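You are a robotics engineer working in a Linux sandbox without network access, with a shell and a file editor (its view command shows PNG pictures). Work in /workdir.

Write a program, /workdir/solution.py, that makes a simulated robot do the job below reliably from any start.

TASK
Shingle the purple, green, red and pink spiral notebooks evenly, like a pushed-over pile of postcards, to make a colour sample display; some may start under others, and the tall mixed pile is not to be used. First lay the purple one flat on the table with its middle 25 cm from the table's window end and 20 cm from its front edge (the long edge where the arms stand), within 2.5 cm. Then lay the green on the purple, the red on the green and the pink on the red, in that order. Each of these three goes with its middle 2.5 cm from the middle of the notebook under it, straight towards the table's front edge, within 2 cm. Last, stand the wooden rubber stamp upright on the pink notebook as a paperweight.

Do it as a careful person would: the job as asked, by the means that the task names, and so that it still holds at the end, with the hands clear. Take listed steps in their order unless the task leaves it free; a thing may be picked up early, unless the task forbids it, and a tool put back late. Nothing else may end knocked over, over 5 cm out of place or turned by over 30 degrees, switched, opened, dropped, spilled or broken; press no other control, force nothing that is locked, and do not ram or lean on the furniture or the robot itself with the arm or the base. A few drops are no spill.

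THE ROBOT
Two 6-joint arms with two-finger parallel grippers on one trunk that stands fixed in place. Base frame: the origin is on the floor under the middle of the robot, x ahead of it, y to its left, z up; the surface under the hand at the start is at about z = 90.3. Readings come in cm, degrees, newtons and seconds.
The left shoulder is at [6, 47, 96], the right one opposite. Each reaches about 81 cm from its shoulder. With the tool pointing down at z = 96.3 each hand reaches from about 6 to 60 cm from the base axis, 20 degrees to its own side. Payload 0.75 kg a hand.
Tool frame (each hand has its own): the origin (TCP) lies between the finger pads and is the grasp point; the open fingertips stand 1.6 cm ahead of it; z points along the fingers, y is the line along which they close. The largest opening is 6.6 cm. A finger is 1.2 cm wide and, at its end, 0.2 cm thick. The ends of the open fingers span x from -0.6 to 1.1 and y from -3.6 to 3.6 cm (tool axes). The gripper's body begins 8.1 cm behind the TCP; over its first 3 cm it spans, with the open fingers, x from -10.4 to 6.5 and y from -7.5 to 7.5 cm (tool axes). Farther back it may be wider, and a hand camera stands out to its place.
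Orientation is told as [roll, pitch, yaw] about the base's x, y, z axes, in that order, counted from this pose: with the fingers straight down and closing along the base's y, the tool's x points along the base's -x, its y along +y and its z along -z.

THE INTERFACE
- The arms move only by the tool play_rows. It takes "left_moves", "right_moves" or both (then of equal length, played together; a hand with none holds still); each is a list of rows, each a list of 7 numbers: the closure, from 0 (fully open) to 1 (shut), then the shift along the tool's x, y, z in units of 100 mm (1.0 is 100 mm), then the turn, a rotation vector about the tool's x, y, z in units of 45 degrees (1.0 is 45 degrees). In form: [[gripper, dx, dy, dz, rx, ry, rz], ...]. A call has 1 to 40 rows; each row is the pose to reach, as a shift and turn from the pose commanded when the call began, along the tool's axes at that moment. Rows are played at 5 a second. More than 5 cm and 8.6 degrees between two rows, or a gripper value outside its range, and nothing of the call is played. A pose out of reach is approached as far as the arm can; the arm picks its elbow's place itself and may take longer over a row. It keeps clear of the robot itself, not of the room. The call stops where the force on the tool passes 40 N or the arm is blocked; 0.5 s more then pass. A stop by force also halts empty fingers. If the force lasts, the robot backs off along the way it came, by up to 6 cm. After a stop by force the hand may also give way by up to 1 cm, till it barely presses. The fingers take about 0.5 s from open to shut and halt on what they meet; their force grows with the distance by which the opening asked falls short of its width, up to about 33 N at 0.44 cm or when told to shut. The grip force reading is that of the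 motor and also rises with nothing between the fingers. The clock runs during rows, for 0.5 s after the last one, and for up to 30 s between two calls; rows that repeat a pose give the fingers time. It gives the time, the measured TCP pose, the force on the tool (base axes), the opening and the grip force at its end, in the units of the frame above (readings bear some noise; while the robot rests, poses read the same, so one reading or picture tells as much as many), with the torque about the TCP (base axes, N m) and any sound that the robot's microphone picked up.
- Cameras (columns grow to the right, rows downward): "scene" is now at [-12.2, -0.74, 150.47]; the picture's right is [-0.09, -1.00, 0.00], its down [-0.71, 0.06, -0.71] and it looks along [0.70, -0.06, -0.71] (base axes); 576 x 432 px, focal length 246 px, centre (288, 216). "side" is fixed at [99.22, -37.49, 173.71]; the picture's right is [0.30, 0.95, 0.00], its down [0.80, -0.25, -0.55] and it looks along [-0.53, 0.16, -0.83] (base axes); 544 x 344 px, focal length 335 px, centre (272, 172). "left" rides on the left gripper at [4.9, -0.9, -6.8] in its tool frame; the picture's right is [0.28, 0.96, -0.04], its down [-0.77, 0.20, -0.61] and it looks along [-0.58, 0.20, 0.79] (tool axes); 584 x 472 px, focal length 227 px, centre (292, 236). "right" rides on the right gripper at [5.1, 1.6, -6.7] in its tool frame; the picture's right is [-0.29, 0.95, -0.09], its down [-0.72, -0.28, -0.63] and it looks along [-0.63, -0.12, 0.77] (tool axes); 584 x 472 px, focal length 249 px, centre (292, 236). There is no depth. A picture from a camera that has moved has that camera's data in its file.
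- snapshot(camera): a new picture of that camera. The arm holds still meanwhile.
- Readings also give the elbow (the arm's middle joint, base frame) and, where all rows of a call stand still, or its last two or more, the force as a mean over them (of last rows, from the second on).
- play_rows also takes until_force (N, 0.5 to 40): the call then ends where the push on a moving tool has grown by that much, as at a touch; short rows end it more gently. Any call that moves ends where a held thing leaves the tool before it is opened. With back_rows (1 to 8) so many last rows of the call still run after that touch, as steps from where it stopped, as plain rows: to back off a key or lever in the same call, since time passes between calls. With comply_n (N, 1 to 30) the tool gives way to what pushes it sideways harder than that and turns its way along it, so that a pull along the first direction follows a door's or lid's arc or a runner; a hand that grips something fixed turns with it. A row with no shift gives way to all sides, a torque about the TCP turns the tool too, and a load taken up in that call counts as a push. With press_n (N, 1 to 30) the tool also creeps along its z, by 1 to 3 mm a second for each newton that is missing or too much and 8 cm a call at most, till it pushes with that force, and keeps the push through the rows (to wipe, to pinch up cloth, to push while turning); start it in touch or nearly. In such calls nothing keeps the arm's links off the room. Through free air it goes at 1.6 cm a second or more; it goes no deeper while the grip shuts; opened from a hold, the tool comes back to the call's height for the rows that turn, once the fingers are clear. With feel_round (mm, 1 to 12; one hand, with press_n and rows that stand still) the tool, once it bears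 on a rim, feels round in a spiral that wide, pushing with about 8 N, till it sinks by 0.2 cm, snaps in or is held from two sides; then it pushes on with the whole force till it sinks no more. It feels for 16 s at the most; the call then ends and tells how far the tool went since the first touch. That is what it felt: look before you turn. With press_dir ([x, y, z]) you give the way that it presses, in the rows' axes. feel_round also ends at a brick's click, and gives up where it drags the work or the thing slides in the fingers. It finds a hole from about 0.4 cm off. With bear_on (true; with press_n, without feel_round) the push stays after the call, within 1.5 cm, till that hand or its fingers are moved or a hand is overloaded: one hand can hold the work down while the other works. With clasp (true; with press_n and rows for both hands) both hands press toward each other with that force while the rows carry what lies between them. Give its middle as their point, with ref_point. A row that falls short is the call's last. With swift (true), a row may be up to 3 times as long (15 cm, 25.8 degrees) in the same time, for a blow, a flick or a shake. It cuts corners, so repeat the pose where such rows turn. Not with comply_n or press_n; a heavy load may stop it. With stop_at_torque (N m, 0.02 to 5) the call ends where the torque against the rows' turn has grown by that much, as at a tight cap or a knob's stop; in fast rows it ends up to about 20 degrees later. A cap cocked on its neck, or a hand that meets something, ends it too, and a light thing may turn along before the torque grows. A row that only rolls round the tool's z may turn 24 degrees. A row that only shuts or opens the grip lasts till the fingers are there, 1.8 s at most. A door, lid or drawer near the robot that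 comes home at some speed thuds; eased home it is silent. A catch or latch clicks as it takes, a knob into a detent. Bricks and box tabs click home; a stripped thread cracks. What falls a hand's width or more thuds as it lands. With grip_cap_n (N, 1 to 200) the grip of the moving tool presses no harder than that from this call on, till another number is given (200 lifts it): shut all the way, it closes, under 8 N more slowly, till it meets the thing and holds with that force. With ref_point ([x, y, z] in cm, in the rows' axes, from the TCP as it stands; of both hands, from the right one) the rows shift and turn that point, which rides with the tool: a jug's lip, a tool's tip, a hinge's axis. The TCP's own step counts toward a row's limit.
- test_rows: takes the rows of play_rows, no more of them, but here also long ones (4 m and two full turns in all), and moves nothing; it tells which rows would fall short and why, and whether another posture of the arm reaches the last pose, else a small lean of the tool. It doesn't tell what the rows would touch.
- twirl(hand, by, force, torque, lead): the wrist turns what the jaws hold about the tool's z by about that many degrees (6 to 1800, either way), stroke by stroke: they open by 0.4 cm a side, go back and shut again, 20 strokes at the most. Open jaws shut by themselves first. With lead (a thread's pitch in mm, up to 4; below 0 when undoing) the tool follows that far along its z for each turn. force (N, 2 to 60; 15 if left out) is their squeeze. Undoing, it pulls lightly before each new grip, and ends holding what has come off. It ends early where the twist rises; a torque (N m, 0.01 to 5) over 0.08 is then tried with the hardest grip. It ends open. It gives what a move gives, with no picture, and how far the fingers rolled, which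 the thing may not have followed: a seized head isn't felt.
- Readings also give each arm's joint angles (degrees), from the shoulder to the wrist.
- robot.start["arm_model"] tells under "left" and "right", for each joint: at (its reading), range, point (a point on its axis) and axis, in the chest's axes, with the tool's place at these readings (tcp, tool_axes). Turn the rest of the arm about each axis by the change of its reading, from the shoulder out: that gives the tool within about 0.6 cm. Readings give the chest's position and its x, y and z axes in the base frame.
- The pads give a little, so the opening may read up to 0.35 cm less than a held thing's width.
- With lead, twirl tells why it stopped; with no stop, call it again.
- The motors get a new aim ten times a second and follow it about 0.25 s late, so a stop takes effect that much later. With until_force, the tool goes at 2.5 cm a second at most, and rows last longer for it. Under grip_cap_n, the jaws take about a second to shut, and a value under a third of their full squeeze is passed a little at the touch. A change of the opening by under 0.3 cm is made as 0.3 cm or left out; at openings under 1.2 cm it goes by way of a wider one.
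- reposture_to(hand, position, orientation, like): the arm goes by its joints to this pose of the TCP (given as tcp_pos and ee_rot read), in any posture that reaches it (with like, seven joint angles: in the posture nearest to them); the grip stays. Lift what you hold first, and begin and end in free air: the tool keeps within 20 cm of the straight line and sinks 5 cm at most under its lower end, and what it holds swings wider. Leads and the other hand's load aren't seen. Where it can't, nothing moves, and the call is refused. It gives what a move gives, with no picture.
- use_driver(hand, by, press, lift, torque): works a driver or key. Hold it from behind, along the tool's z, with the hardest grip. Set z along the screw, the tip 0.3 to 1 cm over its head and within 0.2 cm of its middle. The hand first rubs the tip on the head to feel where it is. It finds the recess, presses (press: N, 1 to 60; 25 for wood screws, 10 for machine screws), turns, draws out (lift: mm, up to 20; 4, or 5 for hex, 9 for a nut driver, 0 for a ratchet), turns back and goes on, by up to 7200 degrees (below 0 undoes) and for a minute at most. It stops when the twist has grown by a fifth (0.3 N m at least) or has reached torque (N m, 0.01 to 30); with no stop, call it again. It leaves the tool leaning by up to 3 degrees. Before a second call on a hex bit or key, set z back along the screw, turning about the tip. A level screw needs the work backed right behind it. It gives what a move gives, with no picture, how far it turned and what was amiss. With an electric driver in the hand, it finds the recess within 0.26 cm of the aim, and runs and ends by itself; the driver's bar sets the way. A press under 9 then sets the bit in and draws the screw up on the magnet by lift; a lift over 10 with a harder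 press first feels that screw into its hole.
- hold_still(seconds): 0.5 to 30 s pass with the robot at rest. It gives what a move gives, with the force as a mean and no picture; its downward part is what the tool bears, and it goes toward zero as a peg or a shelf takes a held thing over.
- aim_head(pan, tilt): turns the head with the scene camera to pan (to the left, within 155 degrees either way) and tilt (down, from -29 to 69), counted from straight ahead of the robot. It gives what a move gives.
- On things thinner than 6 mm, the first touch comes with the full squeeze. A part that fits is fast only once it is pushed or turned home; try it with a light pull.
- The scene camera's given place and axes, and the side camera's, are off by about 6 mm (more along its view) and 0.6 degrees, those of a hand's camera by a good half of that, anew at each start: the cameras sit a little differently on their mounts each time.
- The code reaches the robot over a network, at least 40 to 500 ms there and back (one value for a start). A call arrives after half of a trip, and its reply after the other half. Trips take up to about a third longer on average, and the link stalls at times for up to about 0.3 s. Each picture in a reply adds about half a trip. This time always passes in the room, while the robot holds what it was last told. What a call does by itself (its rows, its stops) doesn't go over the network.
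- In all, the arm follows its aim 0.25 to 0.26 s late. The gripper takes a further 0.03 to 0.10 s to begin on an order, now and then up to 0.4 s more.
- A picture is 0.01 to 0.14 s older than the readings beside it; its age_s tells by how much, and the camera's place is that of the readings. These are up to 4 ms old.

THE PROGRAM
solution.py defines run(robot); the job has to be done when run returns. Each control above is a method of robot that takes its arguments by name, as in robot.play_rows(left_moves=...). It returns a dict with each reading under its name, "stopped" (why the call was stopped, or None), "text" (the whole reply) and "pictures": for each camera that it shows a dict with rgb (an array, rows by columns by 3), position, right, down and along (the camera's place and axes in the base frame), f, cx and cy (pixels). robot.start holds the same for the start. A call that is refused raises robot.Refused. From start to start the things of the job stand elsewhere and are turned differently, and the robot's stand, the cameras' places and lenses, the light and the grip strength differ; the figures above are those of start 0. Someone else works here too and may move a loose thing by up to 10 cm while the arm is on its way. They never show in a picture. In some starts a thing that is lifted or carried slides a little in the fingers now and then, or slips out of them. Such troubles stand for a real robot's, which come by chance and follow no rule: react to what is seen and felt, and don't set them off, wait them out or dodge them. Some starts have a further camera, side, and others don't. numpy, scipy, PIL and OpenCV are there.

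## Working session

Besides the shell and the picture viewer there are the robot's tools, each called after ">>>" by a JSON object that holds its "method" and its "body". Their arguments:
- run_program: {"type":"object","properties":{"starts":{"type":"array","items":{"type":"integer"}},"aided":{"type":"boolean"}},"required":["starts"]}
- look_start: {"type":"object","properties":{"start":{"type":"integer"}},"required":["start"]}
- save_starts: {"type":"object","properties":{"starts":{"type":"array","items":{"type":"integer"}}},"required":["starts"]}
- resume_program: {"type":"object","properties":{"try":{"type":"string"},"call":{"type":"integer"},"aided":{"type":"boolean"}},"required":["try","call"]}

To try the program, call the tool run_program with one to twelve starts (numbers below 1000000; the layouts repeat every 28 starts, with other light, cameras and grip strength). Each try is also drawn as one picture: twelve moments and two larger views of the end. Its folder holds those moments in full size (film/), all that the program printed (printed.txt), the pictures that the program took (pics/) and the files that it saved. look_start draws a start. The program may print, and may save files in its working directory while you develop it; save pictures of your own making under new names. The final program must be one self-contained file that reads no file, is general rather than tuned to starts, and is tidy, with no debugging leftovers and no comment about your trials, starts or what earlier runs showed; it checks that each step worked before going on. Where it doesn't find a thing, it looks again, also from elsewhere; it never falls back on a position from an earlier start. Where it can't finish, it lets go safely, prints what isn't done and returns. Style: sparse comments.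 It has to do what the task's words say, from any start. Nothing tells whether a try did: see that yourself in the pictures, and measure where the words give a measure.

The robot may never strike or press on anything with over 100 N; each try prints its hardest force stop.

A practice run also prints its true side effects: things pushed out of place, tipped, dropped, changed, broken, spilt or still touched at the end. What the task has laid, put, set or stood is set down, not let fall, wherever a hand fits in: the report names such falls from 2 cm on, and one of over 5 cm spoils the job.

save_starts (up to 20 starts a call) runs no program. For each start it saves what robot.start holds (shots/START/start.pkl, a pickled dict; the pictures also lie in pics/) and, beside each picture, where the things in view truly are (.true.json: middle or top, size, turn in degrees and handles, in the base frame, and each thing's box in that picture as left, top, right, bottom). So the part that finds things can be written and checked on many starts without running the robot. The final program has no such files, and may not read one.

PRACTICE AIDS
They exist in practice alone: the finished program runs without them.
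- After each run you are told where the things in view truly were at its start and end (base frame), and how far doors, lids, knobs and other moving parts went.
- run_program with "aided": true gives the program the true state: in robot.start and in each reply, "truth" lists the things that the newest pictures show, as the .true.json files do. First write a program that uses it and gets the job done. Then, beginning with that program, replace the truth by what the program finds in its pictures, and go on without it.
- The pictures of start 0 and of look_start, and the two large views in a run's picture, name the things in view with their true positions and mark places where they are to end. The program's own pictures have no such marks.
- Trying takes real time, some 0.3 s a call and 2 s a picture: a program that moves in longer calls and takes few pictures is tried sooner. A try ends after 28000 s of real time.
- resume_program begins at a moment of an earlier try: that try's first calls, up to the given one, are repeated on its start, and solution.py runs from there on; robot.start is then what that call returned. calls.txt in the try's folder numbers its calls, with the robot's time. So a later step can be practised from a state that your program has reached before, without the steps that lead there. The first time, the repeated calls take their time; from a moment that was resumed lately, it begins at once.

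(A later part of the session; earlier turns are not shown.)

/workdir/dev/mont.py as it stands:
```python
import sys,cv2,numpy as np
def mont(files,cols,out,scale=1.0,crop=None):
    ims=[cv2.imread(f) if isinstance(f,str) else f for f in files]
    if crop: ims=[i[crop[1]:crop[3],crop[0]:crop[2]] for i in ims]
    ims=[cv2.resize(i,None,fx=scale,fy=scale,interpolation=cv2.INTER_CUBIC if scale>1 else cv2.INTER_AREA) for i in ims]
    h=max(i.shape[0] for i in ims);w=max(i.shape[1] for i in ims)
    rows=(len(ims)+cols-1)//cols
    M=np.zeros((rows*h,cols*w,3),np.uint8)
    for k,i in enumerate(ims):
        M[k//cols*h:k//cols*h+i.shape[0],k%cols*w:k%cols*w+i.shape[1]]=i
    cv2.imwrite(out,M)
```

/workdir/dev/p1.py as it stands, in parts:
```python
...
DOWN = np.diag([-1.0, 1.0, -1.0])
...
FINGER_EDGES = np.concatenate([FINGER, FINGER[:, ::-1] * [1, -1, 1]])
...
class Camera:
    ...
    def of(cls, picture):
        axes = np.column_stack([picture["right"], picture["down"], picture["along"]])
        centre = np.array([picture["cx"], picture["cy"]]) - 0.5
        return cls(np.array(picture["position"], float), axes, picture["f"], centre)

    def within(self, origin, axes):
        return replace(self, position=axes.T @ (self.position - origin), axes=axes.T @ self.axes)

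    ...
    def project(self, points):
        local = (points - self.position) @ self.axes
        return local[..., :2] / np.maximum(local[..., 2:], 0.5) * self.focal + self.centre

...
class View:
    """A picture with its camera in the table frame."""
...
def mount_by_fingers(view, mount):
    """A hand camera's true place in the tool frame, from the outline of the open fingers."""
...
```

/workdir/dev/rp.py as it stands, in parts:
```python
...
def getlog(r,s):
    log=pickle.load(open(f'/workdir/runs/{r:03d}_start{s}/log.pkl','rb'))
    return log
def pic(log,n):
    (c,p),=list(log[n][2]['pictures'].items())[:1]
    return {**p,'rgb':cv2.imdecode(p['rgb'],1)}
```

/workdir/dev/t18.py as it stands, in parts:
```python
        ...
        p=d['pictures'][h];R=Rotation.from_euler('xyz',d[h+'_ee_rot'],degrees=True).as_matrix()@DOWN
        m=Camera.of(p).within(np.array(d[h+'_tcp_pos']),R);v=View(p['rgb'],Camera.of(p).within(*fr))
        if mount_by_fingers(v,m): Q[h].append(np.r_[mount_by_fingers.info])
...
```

```bash
cd /workdir/dev && cat p2.py && cat p3.py
```

```text
from p1 import *  #DEV


def tool_axes(tilt, yaw, roll=0.0):
    """Fingers tilted below the horizon; the jaws close sideways at roll 0, up and down at 90."""
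    return turn(yaw * Z) @ turn((tilt - 90) * Y) @ DOWN @ turn(roll * Z)


@dataclass(frozen=True, eq=False)
class Pose:
    position: np.ndarray
    axes: np.ndarray
    opening: float = OPEN

    @property
    def tip(self):
        return self.position + self.axes @ FINGERTIP

    def shifted(self, by, **changes):
        return replace(self, position=self.position + by, **changes)

    def steps_to(self, goal, pace):
        shift, swing = goal.position - self.position, turn_of(goal.axes @ self.axes.T)
        spread = goal.opening - self.opening
        count = int(max(norm(shift) / pace, norm(swing) / 8.0, abs(spread) / 2 / pace)) + 1
        return [Pose(self.position + s * shift, turn(s * swing) @ self.axes, self.opening + s * spread)
                for s in np.arange(1, count + 1) / count]

    def row_to(self, goal):
        shift = self.axes.T @ (goal.position - self.position)
        closure = np.clip(1 - goal.opening / OPEN, 0, 1)
        return np.r_[closure, shift / 10, turn_of(self.axes.T @ goal.axes) / 45].tolist()


class Arm:
    """An arm moved by true poses in the table frame; offset and twist correct its readings."""

    def __init__(self, robot, name, table):
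        self.robot, self.name, self.table = robot, name, table
        self.side = 1 if name == "left" else -1
        self.reply = robot.start
        self.aim = replace(self.reading, opening=OPEN)
        self.offset, self.twist = np.zeros(3), np.eye(3)
        self.mount = None

    @property
    def reading(self):
        position, angles, opening = (self.reply[f"{self.name}_{key}"] for key in ("tcp_pos", "ee_rot", "opening"))
        axes = Rotation.from_euler("xyz", angles, degrees=True).as_matrix() @ DOWN
        return Pose(np.array(position, float), axes, opening)

    @property
    def pose(self):
        (origin, axes), reading = self.table, self.reading
        return Pose(axes.T @ (reading.position - origin) + self.offset,
                    self.twist @ axes.T @ reading.axes, reading.opening)

    @property
    def shoulder(self):
        start, (origin, axes) = self.robot.start, self.table
        return axes.T @ (np.add(start["chest position"], start["arm_model"][self.name]["point"][1]) - origin)

    def as_read(self, pose):
        origin, axes = self.table
        return Pose(origin + axes @ (pose.position - self.offset), axes @ self.twist.T @ pose.axes, pose.opening)

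    def stretch(self, pose):
        return norm(pose.position - WRIST * pose.axes[:, 2] - self.shoulder)

    def bearing(self, point):
        x, y, _ = point - self.shoulder
        return np.degrees(np.arctan2(y, x))

    def pointing(self, tip, tilt, opening):
        """The fingertips at this place, leaning away from the shoulder."""
        axes = tool_axes(tilt, self.bearing(tip))
        return Pose(tip - axes @ FINGERTIP, axes, opening)

    def pinching(self, tip, tilt, yaw, opening):
        """One finger above the other, the lower one's tip at this place."""
        axes = tool_axes(tilt, yaw, 90 * self.side)
        half_gap = self.side * max(opening, THICK) / 2 * Y
        return Pose(tip + axes @ (half_gap - FINGERTIP), axes, opening)

    def move(self, *poses, pace=4.0, pause=0, **options):
        path = [self.aim]
        for pose in poses:
            path += path[-1].steps_to(self.as_read(pose), pace)
        path = path[1:] + path[-1:] * pause
        while path:
            part, path = path[:40], path[40:]
            rows = [self.aim.row_to(pose) for pose in part]
            self.reply = self.robot.play_rows(**{f"{self.name}_moves": rows}, **options)
            self.aim = part[-1]
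            if self.reply["stopped"]:
                self.resync()
                raise Trouble(f"the {self.name} arm stopped: {self.reply['stopped']}")

    def resync(self):
        self.aim = replace(self.reading, opening=self.aim.opening)

    def settle(self, *poses, within=0.2, **options):
        """Move, then take out what the soft joints leave short of the last pose."""
        self.move(*poses, **options)
        goal = poses[-1]
        for _ in range(4):
            self.resync()
            if norm(goal.tip - self.pose.tip) < within and norm(turn_of(goal.axes @ self.pose.axes.T)) < 7 * within:
                break
            self.move(goal)

    def press(self, *poses, force, **options):
        down = self.aim.axes.T @ -Z
        self.move(*poses, press_n=force, press_dir=down.tolist(), **options)

    def look(self):
        picture = self.robot.snapshot(camera=self.name)["pictures"][self.name]
        pose, reading = self.pose, self.reading
        mount = self.mount or Camera.of(picture).within(reading.position, reading.axes)
        view = View(picture["rgb"], mount.carried(pose.position, pose.axes))
        if self.mount is None and reading.opening > OPEN - 0.2:
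            self.mount = mount_by_fingers(view, mount)
            note("mount", self.name, *mount_by_fingers.info)  #DEV
            view.camera = (self.mount or mount).carried(pose.position, pose.axes)
        return view

    def align(self, book):
        """Correct the readings by the hand camera's view of a notebook whose place is known."""
        view, pose = self.look(), self.pose
        true = pose_by_book(view, view.camera.within(pose.position, pose.axes), pose, book)
        note("align", self.name, book.colour, *pose_by_book.info[:2])  #DEV
        draw(view, pose_by_book.info[3].project(pose_by_book.info[2]))  #DEV
        if true is None or norm(true[0] - pose.position) > (1.8 if self.offset.any() else 4.0):
            raise Trouble(f"the {book.colour} notebook is not where it was")
        self.offset = self.offset + true[0] - pose.position
        self.twist = true[1] @ pose.axes.T @ self.twist
        note("  bias", self.offset, turn_of(self.twist), self.reply[self.name + "_joint angles"])  #DEV

    def park(self):
        position = self.shoulder + [22.0, -5.0 * self.side, 16.0]
        pose = self.pose
        if norm(pose.position - position) > 4:
            self.move(pose.shifted(max(0.0, 16 - pose.position[2]) * Z, opening=self.aim.opening),
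                      Pose(position, tool_axes(80, 0.0)), pace=4.8)
from p2 import *  #DEV


class Job:
    def __init__(self, robot):
        self.robot = robot
        self.table = None
        self.arms = []
        self.laid = []
        self.heights = {}

    def head_picture(self):
        return self.robot.snapshot(camera="scene")["pictures"]["scene"]

    def look(self):
        picture = self.head_picture()
        return View(picture["rgb"], Camera.of(picture).within(*self.table))

    def survey(self):
        self.arms = [Arm(self.robot, name, (90.0 * Z, np.eye(3))) for name in ("left", "right")]
        for arm in self.arms:
            arm.park()
        self.robot.aim_head(pan=0, tilt=48)
        self.table = find_table(self.head_picture(), 90.0)
        for arm in self.arms:
            arm.table = self.table
        view = self.look()
        for colour in ORDER:
            self.heights[colour] = 2 * THICK if find_book(view, colour, 2 * THICK) else THICK
            note(colour, find_book.score)  #DEV

    def locate(self, colour):
        view = self.look()
        book = find_book(view, colour, self.heights[colour])
        note("find", colour, find_book.score, find_book.blank)  #DEV
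        if book is None:
            for arm in self.arms:
                arm.park()
            view = self.look()
            book = find_book(view, colour, self.heights[colour])
            note("find again", colour, find_book.score)  #DEV
        if book is None:
            raise Trouble(f"the {colour} notebook is not to be seen")
        seen(view, book, "locate")  #DEV
        return book

    def track(self, book):
        view = self.look()
        found = track_book(view, book)
        seen(view, found or book, "track" if found else "LOST")  #DEV
        if found is None:
            raise Trouble(f"the {book.colour} notebook is not where it was")
        return found

    def plan(self, book, goal):
        """The arm for this notebook, and the place at the front edge where to pinch it."""
        side = 1 if book.top[1] > goal[1] else -1
        brink = np.array([2.6, goal[1] + side * np.clip(abs(book.top[1] - goal[1]), 12.0, 14.0), book.top[2]])

        def strain(arm):
            return max(arm.stretch(arm.pinching(brink - 5 * X, 12, book.skew, OPEN)),
                       arm.stretch(arm.pinching(goal - 5 * X + 6 * Z, 25, 0.0, 0.0)))

        note("strain", [strain(a) for a in self.arms])  #DEV
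        return min(self.arms, key=strain), brink

    def slide(self, arm, book, goal):
        spot = book.top + 2.0 * X
        touch = arm.pointing(spot, 65, 0.0)
        arm.move(Pose(book.top - 16 * touch.axes[:, 2], touch.axes))
        arm.align(book)
        arm.settle(touch.shifted(1.0 * Z), within=0.4, pace=2.5)
        arm.press(touch.shifted(0.5 * Z), force=3, pause=8)
        state(arm, "pressed")  #DEV
        book = self.track(book)
        arm.press(touch.shifted(0.5 * Z + goal - book.top), force=3, pace=1.0)
        state(arm, "dragged")  #DEV
        arm.move(touch.shifted(3.5 * Z + goal - book.top), pace=1.0)
        arm.resync()
        arm.move(Pose(goal - 14 * touch.axes[:, 2], touch.axes))
        return self.track(book.shifted(goal - book.top))

    def pinch(self, arm, book, depth):
        axes = tool_axes(25, book.skew, 90 * arm.side)
        ahead = turn(book.skew * Z) @ X
        arm.move(Pose(book.top - 11 * ahead + 7.5 * Z - 0.7 * axes[:, 0], axes))
        arm.align(book)
        ahead = turn(book.skew * Z) @ X
        tip = book.top - THICK * Z - (LENGTH / 2 - depth) * ahead
        under = arm.pinching(tip - 1.2 * Z, 12, book.skew, 5.0)
        arm.settle(under.shifted(-3 * ahead), within=0.5, pace=2.5)
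        arm.settle(under, pace=1.0)
        state(arm, "under")  #DEV
        arm.look()  #DEV
        arm.move(arm.pinching(tip + 2.4 * Z, 12, book.skew, 1.6), arm.pinching(tip + 2.8 * Z, 12, book.skew, 0.0),
                 pace=0.7, pause=1)
        state(arm, "shut")  #DEV
        if not 0.3 < arm.pose.opening < 1.1:
            raise Trouble("the pinch missed")
        return book, tip

    def lay(self, colour):
        level = len(self.laid) * THICK
        goal = self.laid[-1].top - SHINGLE_STEP * X + THICK * Z if self.laid else np.append(FIRST_PLACE, THICK)
        book = self.locate(colour)
        arm, brink = self.plan(book, goal)
        for other in self.arms:
            if other is not arm:
                other.park()
        if book.top[0] > 3.6:
            book = self.slide(arm, book, brink)
        depth = 1.25 if book.top[2] > 1.5 * THICK else 1.8
        book, tip = self.pinch(arm, book, depth)
        reach = LENGTH - depth

        def holding(far, tilt, yaw=0.0):
            return arm.pinching(far - reach * tool_axes(tilt, yaw)[:, 2], tilt, yaw, 0.0)

        height = max(level, book.top[2] - THICK) + 2.0
        near = goal - (LENGTH / 2 + 0.3) * X - THICK * Z
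        far = near + LENGTH * np.cos(np.radians(25)) * X
        start = book.top[0] + LENGTH / 2
        arm.move(holding(np.array([start + 1, book.top[1], height + 0.5]), 12),
                 holding(np.array([start + 1, far[1], height]), 12), pace=1.5)
        state(arm, "carried")  #DEV
        arm.look()  #DEV
        self.look()  #DEV
        arm.settle(holding(far + 2.0 * Z, 25), pace=1.5, within=0.5)
        state(arm, "over")  #DEV
        arm.look()  #DEV
        arm.settle(holding(far + 0.6 * Z, 25), pace=1.0, within=0.3)
        state(arm, "down")  #DEV

        def bearing(height, tilt, opening):
            edge = np.append(near[:2], height)
            return arm.pinching(edge + depth * tool_axes(tilt, 0.0)[:, 2], tilt, 0.0, opening)

        high, low = level + 0.3 + LENGTH * np.sin(np.radians(25)), max(level - 0.3, 0.8 + 0.7 * depth)
        lowered = bearing(low, 45, OPEN)
        arm.move(bearing(high, 25, 1.6), lowered, pace=0.35)
        state(arm, "lowered")  #DEV
        arm.look()  #DEV
        arm.move(lowered.shifted(-(depth + 1.5) * X), pace=0.5)
        arm.move(lowered.shifted(-6 * X + 4 * Z))
        arm.park()
        self.laid.append(self.track(replace(book, top=goal, heading=book.heading - book.skew)))

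    def stamp(self):
        view = self.look()
        foot = find_stamp(view)
        note("stamp", foot, find_stamp.score, *find_stamp.info[:2])  #DEV
        draw(view, find_stamp.info[2])  #DEV
        pink = self.laid[-1]
        goal = pink.top + 1.5 * X
        arm = min(self.arms, key=lambda a: max(norm(p - a.shoulder) for p in (foot, goal)))

        def grip(at, tilt, opening):
            axes = tool_axes(tilt, arm.bearing(at))
            return Pose(at + KNOB_HEIGHT * Z - axes @ [0.1, 0, -0.5], axes, opening)

        tilt = next((t for t in (50, 45, 40, 35) if arm.stretch(grip(foot + 5 * Z, t, OPEN)) < 58.5), 30)
        note("tilt", tilt, arm.name, arm.stretch(grip(foot + 5 * Z, tilt, OPEN)))  #DEV
        axes = tool_axes(tilt, arm.bearing(pink.top))
        arm.move(Pose(pink.top - 15 * axes[:, 2], axes))
        arm.align(pink)
        for standoff in (7.0, 0.0):
            take = grip(foot, tilt, OPEN)
            arm.settle(take.shifted(-standoff * take.axes[:, 2]), within=0.4, pace=2.0)
            view = arm.look()
            foot = find_stamp(view, 0.0, (foot[0] - 6, foot[0] + 6, foot[1] - 6, foot[1] + 6), 0.4)
            note("stamp", foot, find_stamp.score, *find_stamp.info[:2])  #DEV
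            draw(view, find_stamp.info[2])  #DEV
            if foot is None:
                raise Trouble("the stamp is not where it was")
        arm.settle(grip(foot, tilt, OPEN), within=0.25)
        arm.move(grip(foot, tilt, 0.0), pace=0.5, pause=1)
        state(arm, "stamp shut")  #DEV
        arm.look()
        arm.move(grip(foot + (goal[2] + 2.5) * Z, tilt, 0.0), pace=1.5)
        arm.settle(grip(goal + 1.5 * Z, tilt, 0.0), pace=1.5, within=0.3)
        state(arm, "stamp over")  #DEV
        arm.look()
        arm.press(grip(goal + 0.7 * Z, tilt, 0.0), force=3, pace=0.4, pause=8)
        state(arm, "stamp down")  #DEV
        arm.look()
        arm.resync()
        pose = arm.pose
        arm.move(replace(pose, opening=OPEN), pace=0.6)
        arm.move(pose.shifted(-6 * pose.axes[:, 2], opening=OPEN), pace=1.5)
        arm.park()
        self.look()


def run(robot):
    robot = Spy(robot)  #DEV
    job = Job(robot)
    try:
        job.survey()
        for colour in ORDER:
            job.lay(colour)
        job.stamp()
    except Trouble as trouble:
        print(trouble)
        note("TROUBLE", str(trouble))  #DEV
        job.look()
        for arm in job.arms:
            arm.look()
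    finally:  #DEV
        robot.save()  #DEV
```

```bash
cd /workdir/dev && cat spy.py build.py rp.py dv.py util.py; ls; ls ../runs
```

```text
import pickle, time
np.set_printoptions(precision=2, suppress=True, linewidth=250)
SPY = []


class Spy:
    def __init__(s, robot):
        s.r = robot; s.start = robot.start; s.log = []; s.f = open('notes.txt', 'w'); s.t = 0; s.frame = None; s.before = None
        SPY.append(s); s.add('start', {}, robot.start); s.cpu = time.process_time()

    def things(s, o):
        tr = o.get('truth') or []
        if s.frame is None and tr:
            tab = [t for t in tr if 'table' in t['name']][0]; zt = tab['top'][2]
            top = sorted([t for t in tr if t['name'] == 'spiral notebook' and zt + .7 < t['centre'][2] < zt + 2], key=lambda t: t['centre'][1])
            if len(top) == 2:
                v = np.array(top[1]['centre']) - top[0]['centre']; v[2] = 0; v /= np.linalg.norm(v); u = np.array([v[1], -v[0], 0])
                s.frame = np.array(tab['top']) - 28 * u + 25 * v, np.column_stack([u, v, Z])
                note('true frame', s.frame[0], np.degrees(np.arctan2(u[1], u[0])))
        if s.frame is None: return []
        yaw = np.degrees(np.arctan2(s.frame[1][1, 0], s.frame[1][0, 0]))
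        return [(t['name'][0], s.frame[1].T @ (np.array(t['centre']) - s.frame[0]), wrap(t['yaw'] - yaw + 90, 180), t['tilt']) for t in tr if t['name'] in ('spiral notebook', 'rubber stamp') and (s.frame[1].T @ (np.array(t['centre']) - s.frame[0]))[1] > -62]

    def add(s, name, k, o):
        s.t = o.get('time_s', s.t)
        keep = dict(o)
        keep['pictures'] = {c: {**p, 'rgb': cv2.imencode('.png', np.ascontiguousarray(p['rgb']))[1]} for c, p in (o.get('pictures') or {}).items()}
        s.log.append((name, k, keep))
        if o.get('stopped'): note('STOPPED', o['stopped'])
        for w in ('thud', 'sound', 'hear'):
            if w in o.get('text', '') and name != 'start':
                note('SOUND', [l for l in o['text'].splitlines() if w in l]); break
        if o.get('pictures'):
            s.now = s.things(o)
            new = [t for t in s.now if not any(norm(t[1] - b[1]) < .25 and abs(t[2] - b[2]) < 2 and t[0] == b[0] for b in s.before or [])]
            s.before = (s.before or [])[-40:] + new
            if new: note('   truth', *[f"{t[0]}{t[1].round(1)} y{t[2]:.0f} t{t[3]}" for t in new])

    def __getattr__(s, name):
        f = getattr(s.r, name)
        if name == 'Refused': return f
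        def call(**k):
            o = f(**k); s.add(name, k, o); return o
        return call

    def save(s):
        note('cpu', time.process_time() - s.cpu); s.f.close()
        pickle.dump(s.log, open('log.pkl', 'wb'))


def note(*a):
    s = SPY[-1]
    print(len(s.log) - 1, '%.0fs' % s.t, *[np.round(v, 2) if isinstance(v, (float, np.floating, np.ndarray)) or (isinstance(v, list) and v and isinstance(v[0], float)) else v for v in a], file=s.f, flush=True)


def state(arm, tag):
    o = arm.reply
    note(tag, arm.name, 'tip', arm.pose.tip, 'F', o[arm.name + '_wrist_force'], 'open', o[arm.name + '_opening'])


def draw(view, segments):
    k = 2
    im = cv2.resize(view.rgb.clip(0, 255).astype(np.uint8)[..., ::-1], None, fx=k, fy=k)
    for a, b in segments:
        cv2.line(im, tuple(np.clip((a + .5) * k, -9999, 9999).astype(int).tolist()), tuple(np.clip((b + .5) * k, -9999, 9999).astype(int).tolist()), (0, 255, 255), 1)
    cv2.imwrite('d%03d.jpg' % (len(SPY[-1].log) - 1), im)


def seen(view, book, tag):
    near = sorted([t for t in SPY[-1].now if t[0] == 's'], key=lambda t: norm((t[1] + .4 * Z - book.top) * [1, 1, 3]))
    err = ('err', book.top - .4 * Z - near[0][1], wrap(book.heading - near[0][2], 180)) if near else ()
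    note(tag, book.colour, book.top, book.heading, track_book.share, *err)
    draw(view, view.camera.project(book.edges()))
import sys,re
dev=len(sys.argv)>1
s=''
for f in ('p1','p2','p3'):
    for l in open(f'/workdir/dev/{f}.py'):
        if re.match(r'from p\d import',l): continue
        if l.rstrip().endswith('#DEV') and not dev: continue
        s+=l
if dev: s+=open('/workdir/dev/spy.py').read()
for f in sys.argv[2:]: s+=open(f).read()
open('/workdir/solution.py','w').write(s)
compile(s,'solution.py','exec');print(len(s.splitlines()),'lines')
import pickle,cv2,numpy as np
def getlog(r,s):
    log=pickle.load(open(f'/workdir/runs/{r:03d}_start{s}/log.pkl','rb'))
    return log
def pic(log,n):
    (c,p),=list(log[n][2]['pictures'].items())[:1]
    return {**p,'rgb':cv2.imdecode(p['rgb'],1)}
import sys,glob,cv2,pickle,numpy as np
from mont import mont
# dv.py cols scale run:start n n n run:start n ... (drawn picture if there is one); scene pictures are cropped
ims=[]
for a in sys.argv[3:]:
    if ':' in a:
        r,s=a.split(':');run=f'/workdir/runs/{int(r):03d}_start{s}';log=pickle.load(open(run+'/log.pkl','rb'));continue
    n=int(a)
    (c,p),=list(log[n][2]['pictures'].items())[:1]
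    im=cv2.imread(f'{run}/d{n:03d}.jpg') if glob.glob(f'{run}/d{n:03d}.jpg') else cv2.resize(cv2.imdecode(p['rgb'],1)[...,::-1],None,fx=2,fy=2)
    if c=='scene': im=cv2.resize(im[160:632,290:874],None,fx=2,fy=2,interpolation=cv2.INTER_CUBIC)
    cv2.putText(im,f'{s}:{n}',(5,55),0,2,(0,255,255),4);ims.append(im)
mont(ims,int(sys.argv[1]),'/tmp/a.png',float(sys.argv[2]))
import json,glob,pickle,os,numpy as np,cv2
from mont import mont
def starts(): return sorted(int(d) for d in os.listdir('/workdir/shots'))
def load(s):
    d=pickle.load(open(f'/workdir/shots/{s}/start.pkl','rb'))
    th={}
    for f in glob.glob(f'/workdir/shots/{s}/pics/*.true.json'):
        for t in json.load(open(f))['things']:
            th[(t['name'],tuple(t.get('centre',t.get('top'))))]=t
    T=[t for t in th.values() if 'table' in t['name']][0]
    nb=[t for t in th.values() if t['name']=='spiral notebook' and t['centre'][2]<T['top'][2]+2]
    top=sorted([t for t in nb if t['centre'][2]>T['top'][2]+.7],key=lambda t:t['centre'][1])
    bot=sorted([t for t in nb if t['centre'][2]<=T['top'][2]+.7],key=lambda t:t['centre'][1])
    v=np.array(top[1]['centre'])-top[0]['centre']; v[2]=0; v/=np.linalg.norm(v)
    u=np.array([v[1],-v[0],0])
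    c=np.array(T['top'])-28*u+25*v
    tr=dict(corner=c,u=u,v=v,purple=np.array(top[0]['centre']),red=np.array(top[1]['centre']),green=np.array(bot[0]['centre']),pink=np.array(bot[1]['centre']),stamp=[t for t in th.values() if t['name']=='rubber stamp'][0])
    return d,tr
def proj(p,P):
    q=(np.asarray(P,float)-p['position'])@np.column_stack([p['right'],p['down'],p['along']])
    return q[...,:2]/q[...,2:]*p['f']+[p['cx'],p['cy']]
def rect(p,o,a,b,ra,rb,res):
    A,B=np.meshgrid(np.arange(*ra,res),np.arange(*rb,res))
    uv=proj(p,o+A[...,None]*a+B[...,None]*b).astype(np.float32)
    return cv2.remap(p['rgb'],uv[...,0],uv[...,1],cv2.INTER_LINEAR)
base0.py
build.py
dv.py
e1.py
e2.py
lv.py
mont.py
p1.py
p2.py
p3.py
rp.py
spy.py
summ.py
summ2.py
t1.py
t10.py
t11.py
t12.py
t13.py
t14.py
t15.py
t16.py
t17.py
t18.py
t19.py
t2.py
t20.py
t3.py
t4.py
t5.py
t6.py
t7.py
t8.py
t9.py
t_ik.py
util.py
004_start0
005_start0
006_start0
007_start0
008_start1
008_start2
008_start3
008_start4
009_start10
009_start5
009_start6
009_start7
009_start8
009_start9
```

View /workdir/start0/pics/000_scene.png

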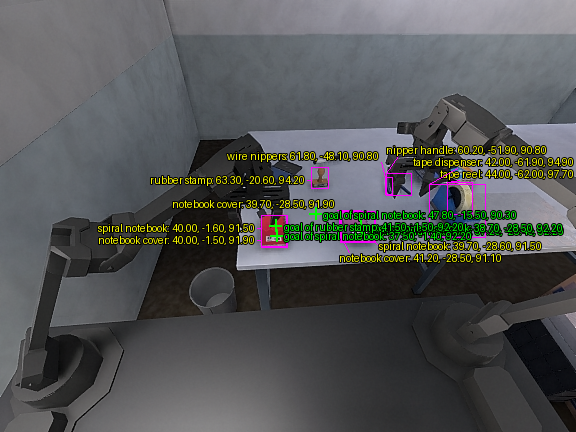

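```bash
cd /workdir && ls runs/009_start7 runs/009_start7/film; cat runs/009_start7/notes.txt; ls /workdir; 
```

```text
runs/009_start7:
calls.txt
d006.jpg
d008.jpg
d011.jpg
d015.jpg
d017.jpg
d038.jpg
d039.jpg
d041.jpg
d045.jpg
d049.jpg
d051.jpg
d075.jpg
d076.jpg
d078.jpg
d082.jpg
d086.jpg
d088.jpg
d110.jpg
d111.jpg
d113.jpg
d117.jpg
d121.jpg
d123.jpg
d146.jpg
d147.jpg
d149.jpg
d152.jpg
d155.jpg
film
film.png
log.pkl
notes.txt
pics
printed.txt
solution.py

runs/009_start7/film:
00_0s.png
01_10s.png
02_25s.png
03_60s.png
04_75s.png
05_93s.png
06_112s.png
07_128s.png
08_156s.png
09_189s.png
10_216s.png
11_254s.png
0 0s true frame [31.57 35.41 90.2 ] -1.06
0 0s    truth s[ 11.9 -38.2   1.1] y0 t0 s[ 13.4 -38.2   0.3] y0 t0 s[ 11.9 -11.2   1.1] y0 t0 s[ 13.4 -10.9   0.3] y0 t0 r[ 29.7 -45.5   3.9] y32 t0
5 6s purple 0.82
5 6s green 0.0
5 6s red 0.77
5 6s pink 0.53
6 6s find purple 0.82 0.87
6 6s locate purple [ 12.27 -38.77   1.6 ] -1.54 [0.7 1.  1.  1.  1.  0.5 1.  1. ] err [ 0.32 -0.57  0.1 ] -1.6
6 6s strain [49.3  63.24]
8 14s mount left [0.37 0.61 0.13] [0.92 1.   0.17 0.   0.   0.67]
8 14s align left purple [ 2.02  0.33 -0.53 -0.65  1.11 -3.33] [1. 1. 1. 1. 1. 1. 1. 1.]
8 14s   bias [ 2.02  0.33 -0.53] [-0.65  1.11 -3.33] [53.  23.8  0.  59.9 -1.5 71.7  2.5]
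10 19s pressed left tip [ 14.68 -39.33   1.45] F [ 2.9 -3.3  7.2] open 0.0
11 19s    truth s[ 12.1 -38.4   1.1] y0 t0
11 19s track purple [ 12.35 -38.94   1.6 ] 1.37 [0.   0.75 1.   1.   1.   1.   1.   1.  ] err [ 0.21 -0.55  0.1 ] 1.31
12 22s dragged left tip [  5.53 -39.     1.51] F [ 12.2 -15.5   9.9] open 0.0
15 25s    truth s[  2.3 -37.8   1.1] y0 t0 s[  3.9 -37.7   0.3] y0 t0
15 25s track purple [  2.28 -38.45   1.6 ] -0.38 [0.35 1.   1.   0.75 1.   1.   1.   1.  ] err [-0.05 -0.68  0.1 ] -0.45
17 28s mount left [0.28 0.41 0.06] [0.92 1.   0.17 0.   0.92 0.17]
17 28s align left purple [-0.28  0.19 -0.1   2.39  0.38  3.05] [1.  0.9 1.  1.  1.  1.  1.  1. ]
17 28s   bias [ 1.75  0.52 -0.63] [ 1.69  1.55 -0.26] [ 93.7  34.2   0.   71.8 -66.4  88.5  18. ]
23 36s under left tip [ -2.12 -38.54   2.01] F [-0.6  2.8  0.2] open 4.99
25 39s shut left tip [ -2.4  -38.3    2.86] F [ 1.2 -5.  -5.5] open 0.73
26 42s carried left tip [ -1.41 -25.22   4.91] F [ -0.8 -13.7  -7.2] open 0.7
27 42s    truth s[  3.2 -24.5   3.9] y-1 t11
29 46s over left tip [ 14.51 -24.75   7.03] F [-5.7 10.6 -0.7] open 0.7
30 46s    truth s[ 18.7 -24.2   4.9] y-1 t25
32 49s down left tip [ 14.97 -25.13   5.88] F [ 0.8 -0.1  4.9] open 0.7
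33 52s lowered left tip [ 16.48 -24.92   2.94] F [-9.7 13.4  1.1] open 6.6
34 52s    truth s[ 19.7 -24.5   0.3] y-3 t0
34 52s mount left [0.29 0.46 0.03] [0.83 1.   0.17 0.   1.   0.17]
38 60s track purple [ 20.2  -24.76   0.8 ] -2.06 [0.8 1.  1.  1.  1.  1.  1.  1. ] err [ 0.51 -0.31  0.1 ] 0.88
39 60s find green 0.83 0.93
39 60s locate green [  3.89 -38.36   0.8 ] 0.33 [0. 1. 1. 1. 1. 1. 1. 1.] err [-0.04 -0.61  0.1 ] 0.26
39 60s strain [49.51 62.87]
41 64s mount left [0.43 0.45 0.04] [1.   1.   0.08 0.   1.   0.  ]
41 64s align left green [-0.38 -0.38 -0.02 -2.38 -0.96 -0.87] [1. 1. 1. 1. 1. 1. 1. 1.]
41 64s   bias [ 1.37  0.13 -0.65] [-0.67  0.57 -1.15] [62.1 10.4  0.  81.4 -3.7 62.2  6.5]
44 70s pressed left tip [  6.26 -38.85   0.55] F [1.1 0.2 7.8] open 0.0
45 70s track green [  3.98 -38.5    0.8 ] -0.46 [0.   0.9  1.   0.85 1.   1.   1.   1.  ] err [-0.05 -0.65  0.1 ] -0.52
46 72s dragged left tip [  5.69 -38.64   0.55] F [ 12.2 -14.7  12.3] open 0.0
49 75s    truth s[  2.7 -37.3   0.3] y0 t0
49 75s track green [  2.69 -37.85   0.8 ] -0.28 [0.35 1.   1.   0.9  1.   1.   1.   1.  ] err [-0.03 -0.58  0.1 ] -0.35
51 78s mount left [0.33 0.37 0.01] [1.   1.   0.08 0.   0.92 0.17]
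51 78s align left green [0.35 0.49 0.05 2.46 0.79 0.98] [1.   0.85 0.95 1.   1.   1.   1.   1.  ]
51 78s   bias [ 1.72  0.62 -0.6 ] [ 1.77  1.38 -0.15] [ 92.2  31.3   0.   78.1 -66.8  83.5  19.6]
58 87s under left tip [ -1.12 -37.75   1.01] F [ 1.  -5.  -3.2] open 5.04
60 89s shut left tip [ -1.37 -37.67   2.19] F [ 1.5 -2.1 -6.4] open 0.7
61 92s carried left tip [ -0.52 -24.79   5.04] F [ -0.2 -14.   -6.6] open 0.7
62 92s    truth s[  3.3 -24.5   4.2] y-1 t11
65 97s over left tip [ 13.   -24.76   7.39] F [-2.   2.5 -6.2] open 0.7
66 97s    truth s[ 16.5 -24.6   5.6] y-2 t25
69 101s down left tip [ 13.07 -24.73   6.27] F [ 1.1 -2.1  4.2] open 0.7
70 104s lowered left tip [ 14.53 -24.51   2.73] F [-9.4 10.8  1.2] open 6.6
71 104s    truth s[ 17.5 -24.6   1.1] y-3 t0
71 104s mount left [0.26 0.46 0.12] [1.   1.   0.17 0.   1.   0.  ]
75 112s track green [ 17.87 -24.84   1.6 ] -2.61 [1. 1. 1. 1. 1. 1. 1. 1.] err [ 0.38 -0.25  0.1 ] 0.33
76 112s find red 0.77 0.7
76 112s locate red [ 12.12 -11.2    1.6 ] 358.51 [0. 1. 1. 1. 1. 1. 1. 1.] err [ 0.18 -0.01  0.1 ] -1.55
76 112s strain [41.53 73.22]
78 115s mount left [0.29 0.5  0.01] [0.   1.   0.   1.   1.   0.25]
78 115s align left red [-0.16  0.35  0.01 -2.56 -0.93 -2.65] [1. 1. 1. 1. 1. 1. 1. 1.]
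78 115s   bias [ 1.57  0.97 -0.59] [-0.75  0.4  -2.81] [ 33.1 -16.2   0.  110.3  -1.9  59.6   5.5]
81 122s pressed left tip [ 14.55 -11.49   1.38] F [ 3.5 -1.4  9.9] open 0.0
82 122s track red [ 12.14 -11.26   1.6 ] 359.43 [0.25 1.   1.   0.85 1.   1.   1.   1.  ] err [ 0.1  -0.07  0.1 ] -0.63
83 125s dragged left tip [  5.55 -11.63   1.38] F [12.6 -6.   8.4] open 0.0
86 128s    truth s[  2.2 -11.1   1.1] y0 t0 s[  3.8 -10.7   0.3] y0 t0
86 128s track red [  2.09 -11.07   1.6 ] 359.92 [0. 1. 1. 1. 1. 1. 1. 1.] err [-0.15  0.    0.1 ] -0.14
88 132s mount left [0.34 0.43 0.06] [1.   1.   0.08 0.   0.83 0.08]
88 132s align left red [-0.2   0.31  0.1   2.41  0.86  3.17] [1.   1.   0.95 1.   1.   1.   1.   1.  ]
88 132s   bias [ 1.37  1.28 -0.49] [1.62 1.3  0.37] [ 95.4 -11.1   0.  137.4 -66.7  81.4  37.3]
93 138s under left tip [ -2.3  -11.1    2.03] F [ 0.8  0.3 -8.8] open 5.04
95 141s shut left tip [ -2.74 -11.03   3.86] F [ 1.9  1.8 -9.4] open 0.7
96 144s carried left tip [ -1.43 -24.72   6.99] F [ 0.9 11.9  1.9] open 0.7
97 144s    truth s[  4.  -24.4   5.8] y4 t10
100 148s over left tip [ 10.24 -24.9    8.36] F [-0.5 -0.5 -8.7] open 0.7
101 148s    truth s[ 15.2 -24.6   6. ] y3 t24
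104 152s down left tip [ 10.19 -24.68   7.15] F [-2.6  7.8  1.5] open 0.7
105 156s lowered left tip [ 11.82 -24.78   3.05] F [-9.6 12.   0.3] open 6.6
106 156s    truth s[ 15.6 -24.5   1.9] y3 t0
106 156s mount left [0.27 0.47 0.04] [0.83 1.   0.17 0.   1.   0.17]
110 164s track red [ 16.02 -24.85   2.4 ] 362.16 [0.45 1.   1.   1.   1.   1.   1.   1.  ] err [ 0.43 -0.32  0.1 ] -0.9
111 164s find pink 0.74 0.0
111 164s locate pink [  3.75 -11.09   0.8 ] 181.15 [1. 1. 0. 1.] err [-0.08 -0.35  0.1 ] 1.09
111 164s strain [41.02 72.36]
113 167s mount left [0.22 0.45 0.02] [0.   1.   0.   1.   1.   0.17]
113 167s align left pink [-0.26 -0.64 -0.11 -2.5  -0.84 -0.59] [1. 1. 1. 1.]
113 167s   bias [ 1.11  0.65 -0.61] [-0.87  0.46 -0.24] [ 42.1 -28.3   0.  120.8  -3.3  60.3   8.9]
116 174s pressed left tip [  6.21 -11.37   0.59] F [ 0.5 -1.3  6.8] open 0.0
117 174s track pink [  3.73 -11.17   0.8 ] 179.98 [1.   0.75 0.   1.  ] err [-0.1  -0.43  0.1 ] -0.08
118 175s dragged left tip [  5.67 -11.32   0.57] F [12.2 -6.8  8.6] open 0.0
121 178s    truth s[  2.5 -10.4   0.3] y0 t0
121 178s track pink [  2.53 -10.75   0.8 ] 180.83 [1.   1.   0.25 1.  ] err [ 0.01 -0.38  0.1 ] 0.77
123 182s mount left [0.35 0.41 0.01] [1.   1.   0.08 0.   1.   0.08]
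123 182s align left pink [0.38 0.37 0.19 2.5  0.92 1.79] [0.95 1.   1.   0.85]
123 182s   bias [ 1.49  1.01 -0.41] [1.61 1.37 1.57] [ 93.5 -11.8   0.  140.3 -69.2  78.2  37.7]
129 189s under left tip [ -1.31 -10.89   1.19] F [  1.4   3.4 -10.8] open 5.04
131 191s shut left tip [ -1.75 -10.88   3.36] F [  1.9  -4.6 -10.3] open 0.7
132 195s carried left tip [ -0.6  -24.67   7.78] F [ 1.2 11.8  1.9] open 0.7
133 195s    truth s[  3.8 -24.4   6.7] y-1 t11
136 199s over left tip [  8.89 -24.74   9.18] F [-2.1 -1.2 -8.9] open 0.7
137 199s    truth s[ 12.8 -24.6   7. ] y-1 t25
140 202s down left tip [  8.82 -24.89   7.83] F [ 1.1 -1.5  4.5] open 0.7
141 208s lowered left tip [ 10.42 -24.61   2.79] F [-7.9 11.9  0.3] open 6.55
142 208s    truth s[ 13.5 -24.7   2.7] y-3 t0
142 208s mount left [0.31 0.42 0.01] [0.92 1.   0.08 0.   1.   0.17]
146 215s track pink [ 13.73 -25.4    3.2 ] 176.98 [1.  0.8 0.9 1. ] err [ 0.24 -0.73  0.1 ] -0.08
147 215s stamp [ 31.34 -46.49  -0.  ] 1.0 [-0.41  0.26 -0.  ] 1.0
147 215s tilt 45 right 57.27
149 220s mount right [ 0.05  0.24 -0.26] [1.   1.   0.67 0.75 0.92 0.58]
149 220s align right pink [ 1.34  0.89 -0.04 -1.24 -3.01  2.84] [1. 1. 1. 1.]
149 220s   bias [ 1.34  0.89 -0.04] [-1.24 -3.01  2.84] [55.1 18.2  0.  80.5 -0.3 36.5  0.5]
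152 224s stamp [ 30.24 -45.61   0.26] 0.99 [-0.85 -0.62  0.26] 0.93
155 228s stamp [ 30.21 -45.83   0.04] 1.0 [-3.03 -1.23  0.04] 0.48
160 235s stamp shut right tip [ 31.35 -45.14   4.8 ] F [-3.6 -2.5 -3.2] open 2.26
164 242s stamp over right tip [ 15.88 -24.17   9.45] F [-16.3 -23.8  -6.9] open 2.26
165 242s    truth r[ 14.5 -25.    8.8] y53 t2
166 246s stamp down right tip [ 16.01 -23.91   7.66] F [3.7 6.8 6.8] open 2.26
167 246s    truth r[ 14.6 -24.8   7. ] y53 t0
171 254s cpu 9.52
dev
pics
runs
shots
solution.py
start0
```

```bash
cd /workdir/dev && cat > t21.py <<'E'
import sys
from p2 import *
from rp import *
from mont import mont
np.set_printoptions(precision=2, suppress=True, linewidth=250)
def draw(rgb,segs,k=2):
    im=cv2.resize(rgb[...,::-1],None,fx=k,fy=k)
    for sg,c in segs:
      for a,b in sg: cv2.line(im,tuple(((a+.5)*k).astype(int).tolist()),tuple(((b+.5)*k).astype(int).tolist()),c,1)
    return im
ims=[]
for r,s,n,h in [(9,7,8,'left'),(9,7,78,'left'),(9,7,149,'right'),(9,7,34,'left')]:
    log=getlog(r,s);p=pic(log,n);o=log[n-1][2]
    axes=Rotation.from_euler('xyz',o[h+'_ee_rot'],degrees=True).as_matrix()@DOWN
    m=Camera.of(p).within(np.array(o[h+'_tcp_pos']),axes)
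    fr=np.array([31.57,35.41,90.2]),np.eye(3)
    v=View(p['rgb'],Camera.of(p).within(*fr))
    mount_by_fingers(v,m);f,sh=mount_by_fingers.info
    print(m.position,f,sh)
    ims.append(draw(p['rgb'],[(m.project(FINGER_EDGES),(0,0,255)),(replace(m,position=m.position+f).project(FINGER_EDGES),(0,255,255))]))
mont(ims,2,'/tmp/a.png',0.7)
E
python3 t21.py
```

```text
[ 4.43 -1.69 -6.84] [ 0.39  0.53 -0.02] [1.   1.   1.   0.75 1.   1.  ]
[ 4.48 -1.68 -6.8 ] [ 0.32  0.47 -0.06] [0.33 1.   1.   1.   1.   1.  ]
[ 5.16  1.53 -6.83] [ 0.06  0.24 -0.34] [1. 1. 1. 1. 1. 1.]
[ 4.52 -1.66 -6.88] [ 0.26  0.42 -0.05] [0.83 1.   1.   1.   1.   0.83]
```

View /tmp/a.png

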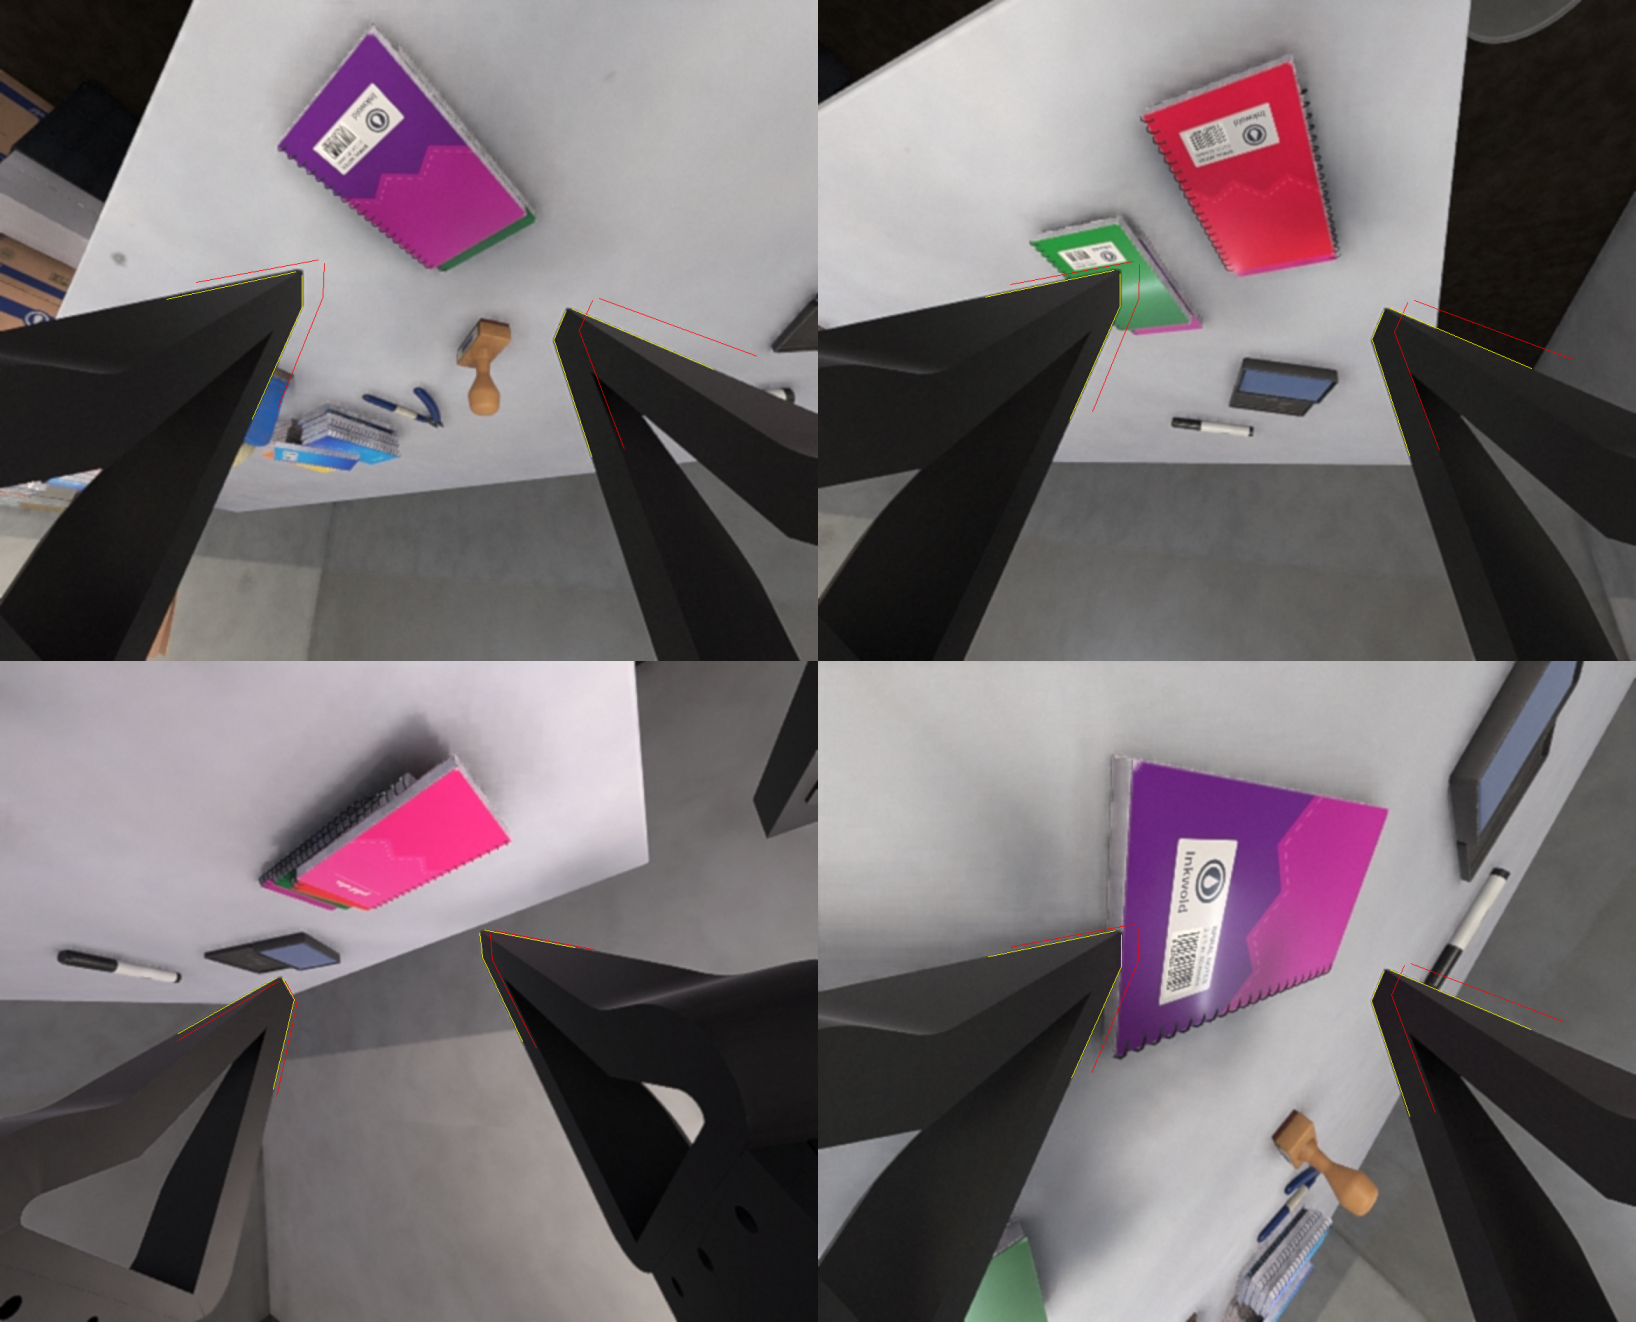

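```bash
cd /workdir/dev && cat t20.py; python3 t20.py '../runs/00[89]*' 2>&1 | tail -50; cat t11.py | head -40
```

```text
from p2 import *
from rp import *
import glob,re,sys
np.set_printoptions(precision=2,suppress=True,linewidth=220)
for d in sorted(glob.glob(sys.argv[1])):
    r,s=map(int,re.findall(r'\d+',d));log=getlog(r,s);fr=find_table(pic(log,4),90.);S={};last={}
    for l in open(d+'/notes.txt'):
        m=re.match(r'(\d+) \d+s (track|locate) (\w+) \[(.*?)\] (\S+)',l);a=re.match(r'(\d+) \d+s align (\w+) (\w+)',l)
        if m: n,c=int(m[1]),m[3];last[c]=np.array(m[4].split(),float);cam='H'
        elif a: n,c=int(a[1]),a[3];cam='h'
        else: continue
        if c not in ('red','pink'): continue
        p=pic(log,n);v=View(p['rgb'],Camera.of(p).within(*fr));t=last[c];hue,ch=v.hue_and_chroma
        x,y=np.mgrid[-5:5.1:.5,-2.5:2.6:.5];px=v.camera.project(np.dstack([x,y,0*x])+t).reshape(-1,2).round().astype(int)
        px=px[(px>=0).all(1)&(px[:,0]<hue.shape[1])&(px[:,1]<hue.shape[0])];H=wrap(hue[px[:,1],px[:,0]]-340)+340;C=ch[px[:,1],px[:,0]];k=C>.2
        if k.sum()>20: S.setdefault(c+cam,[]).append([*np.percentile(H[k],[15,85]),np.median(C[k])])
    print(s,*[f"{k} {np.min(v,0)[0]:.0f}-{np.max(v,0)[1]:.0f} c{np.min(v,0)[2]:.2f} |" for k,v in sorted(S.items())])
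1 pinkH 335-340 c0.93 | pinkh 333-337 c1.15 | redH 357-365 c0.58 | redh 354-358 c1.08 |
2
3 redH 353-360 c0.64 | redh 353-356 c0.82 |
4 pinkH 321-330 c0.68 | pinkh 321-328 c0.80 | redH 350-358 c0.72 | redh 349-354 c0.80 |
10 pinkH 323-329 c0.82 | pinkh 332-335 c1.13 | redH 348-352 c0.80 | redh 353-356 c1.14 |
5 pinkH 321-330 c0.69 | pinkh 333-338 c0.72 | redH 354-359 c0.74 | redh 357-362 c0.61 |
6 pinkH 332-337 c0.97 | pinkh 335-338 c0.95 | redH 352-360 c0.61 | redh 355-359 c0.96 |
7 pinkH 330-334 c0.91 | pinkh 324-336 c0.88 | redH 352-356 c0.70 | redh 349-352 c0.92 |
8 pinkH 319-326 c0.61 | pinkh 317-327 c0.69 | redH 348-355 c0.69 | redh 344-351 c0.89 |
9
from p1 import *
from util import *
np.set_printoptions(precision=2,suppress=True,linewidth=220)
A=[]
for s in starts():
    d,tr=load(s);p=d['pictures']['scene']
    fr=find_table(p,90.);v=View(p['rgb'],Camera.of(p).within(*fr))
    f=find_stamp(v);q=np.array(tr['stamp']['centre'])-tr['corner'];t=np.array([q@tr['u'],q@tr['v'],0])
    print(s,'%.2f'%find_stamp.score,None if f is None else (f-t)[:2],end=' | ')
```

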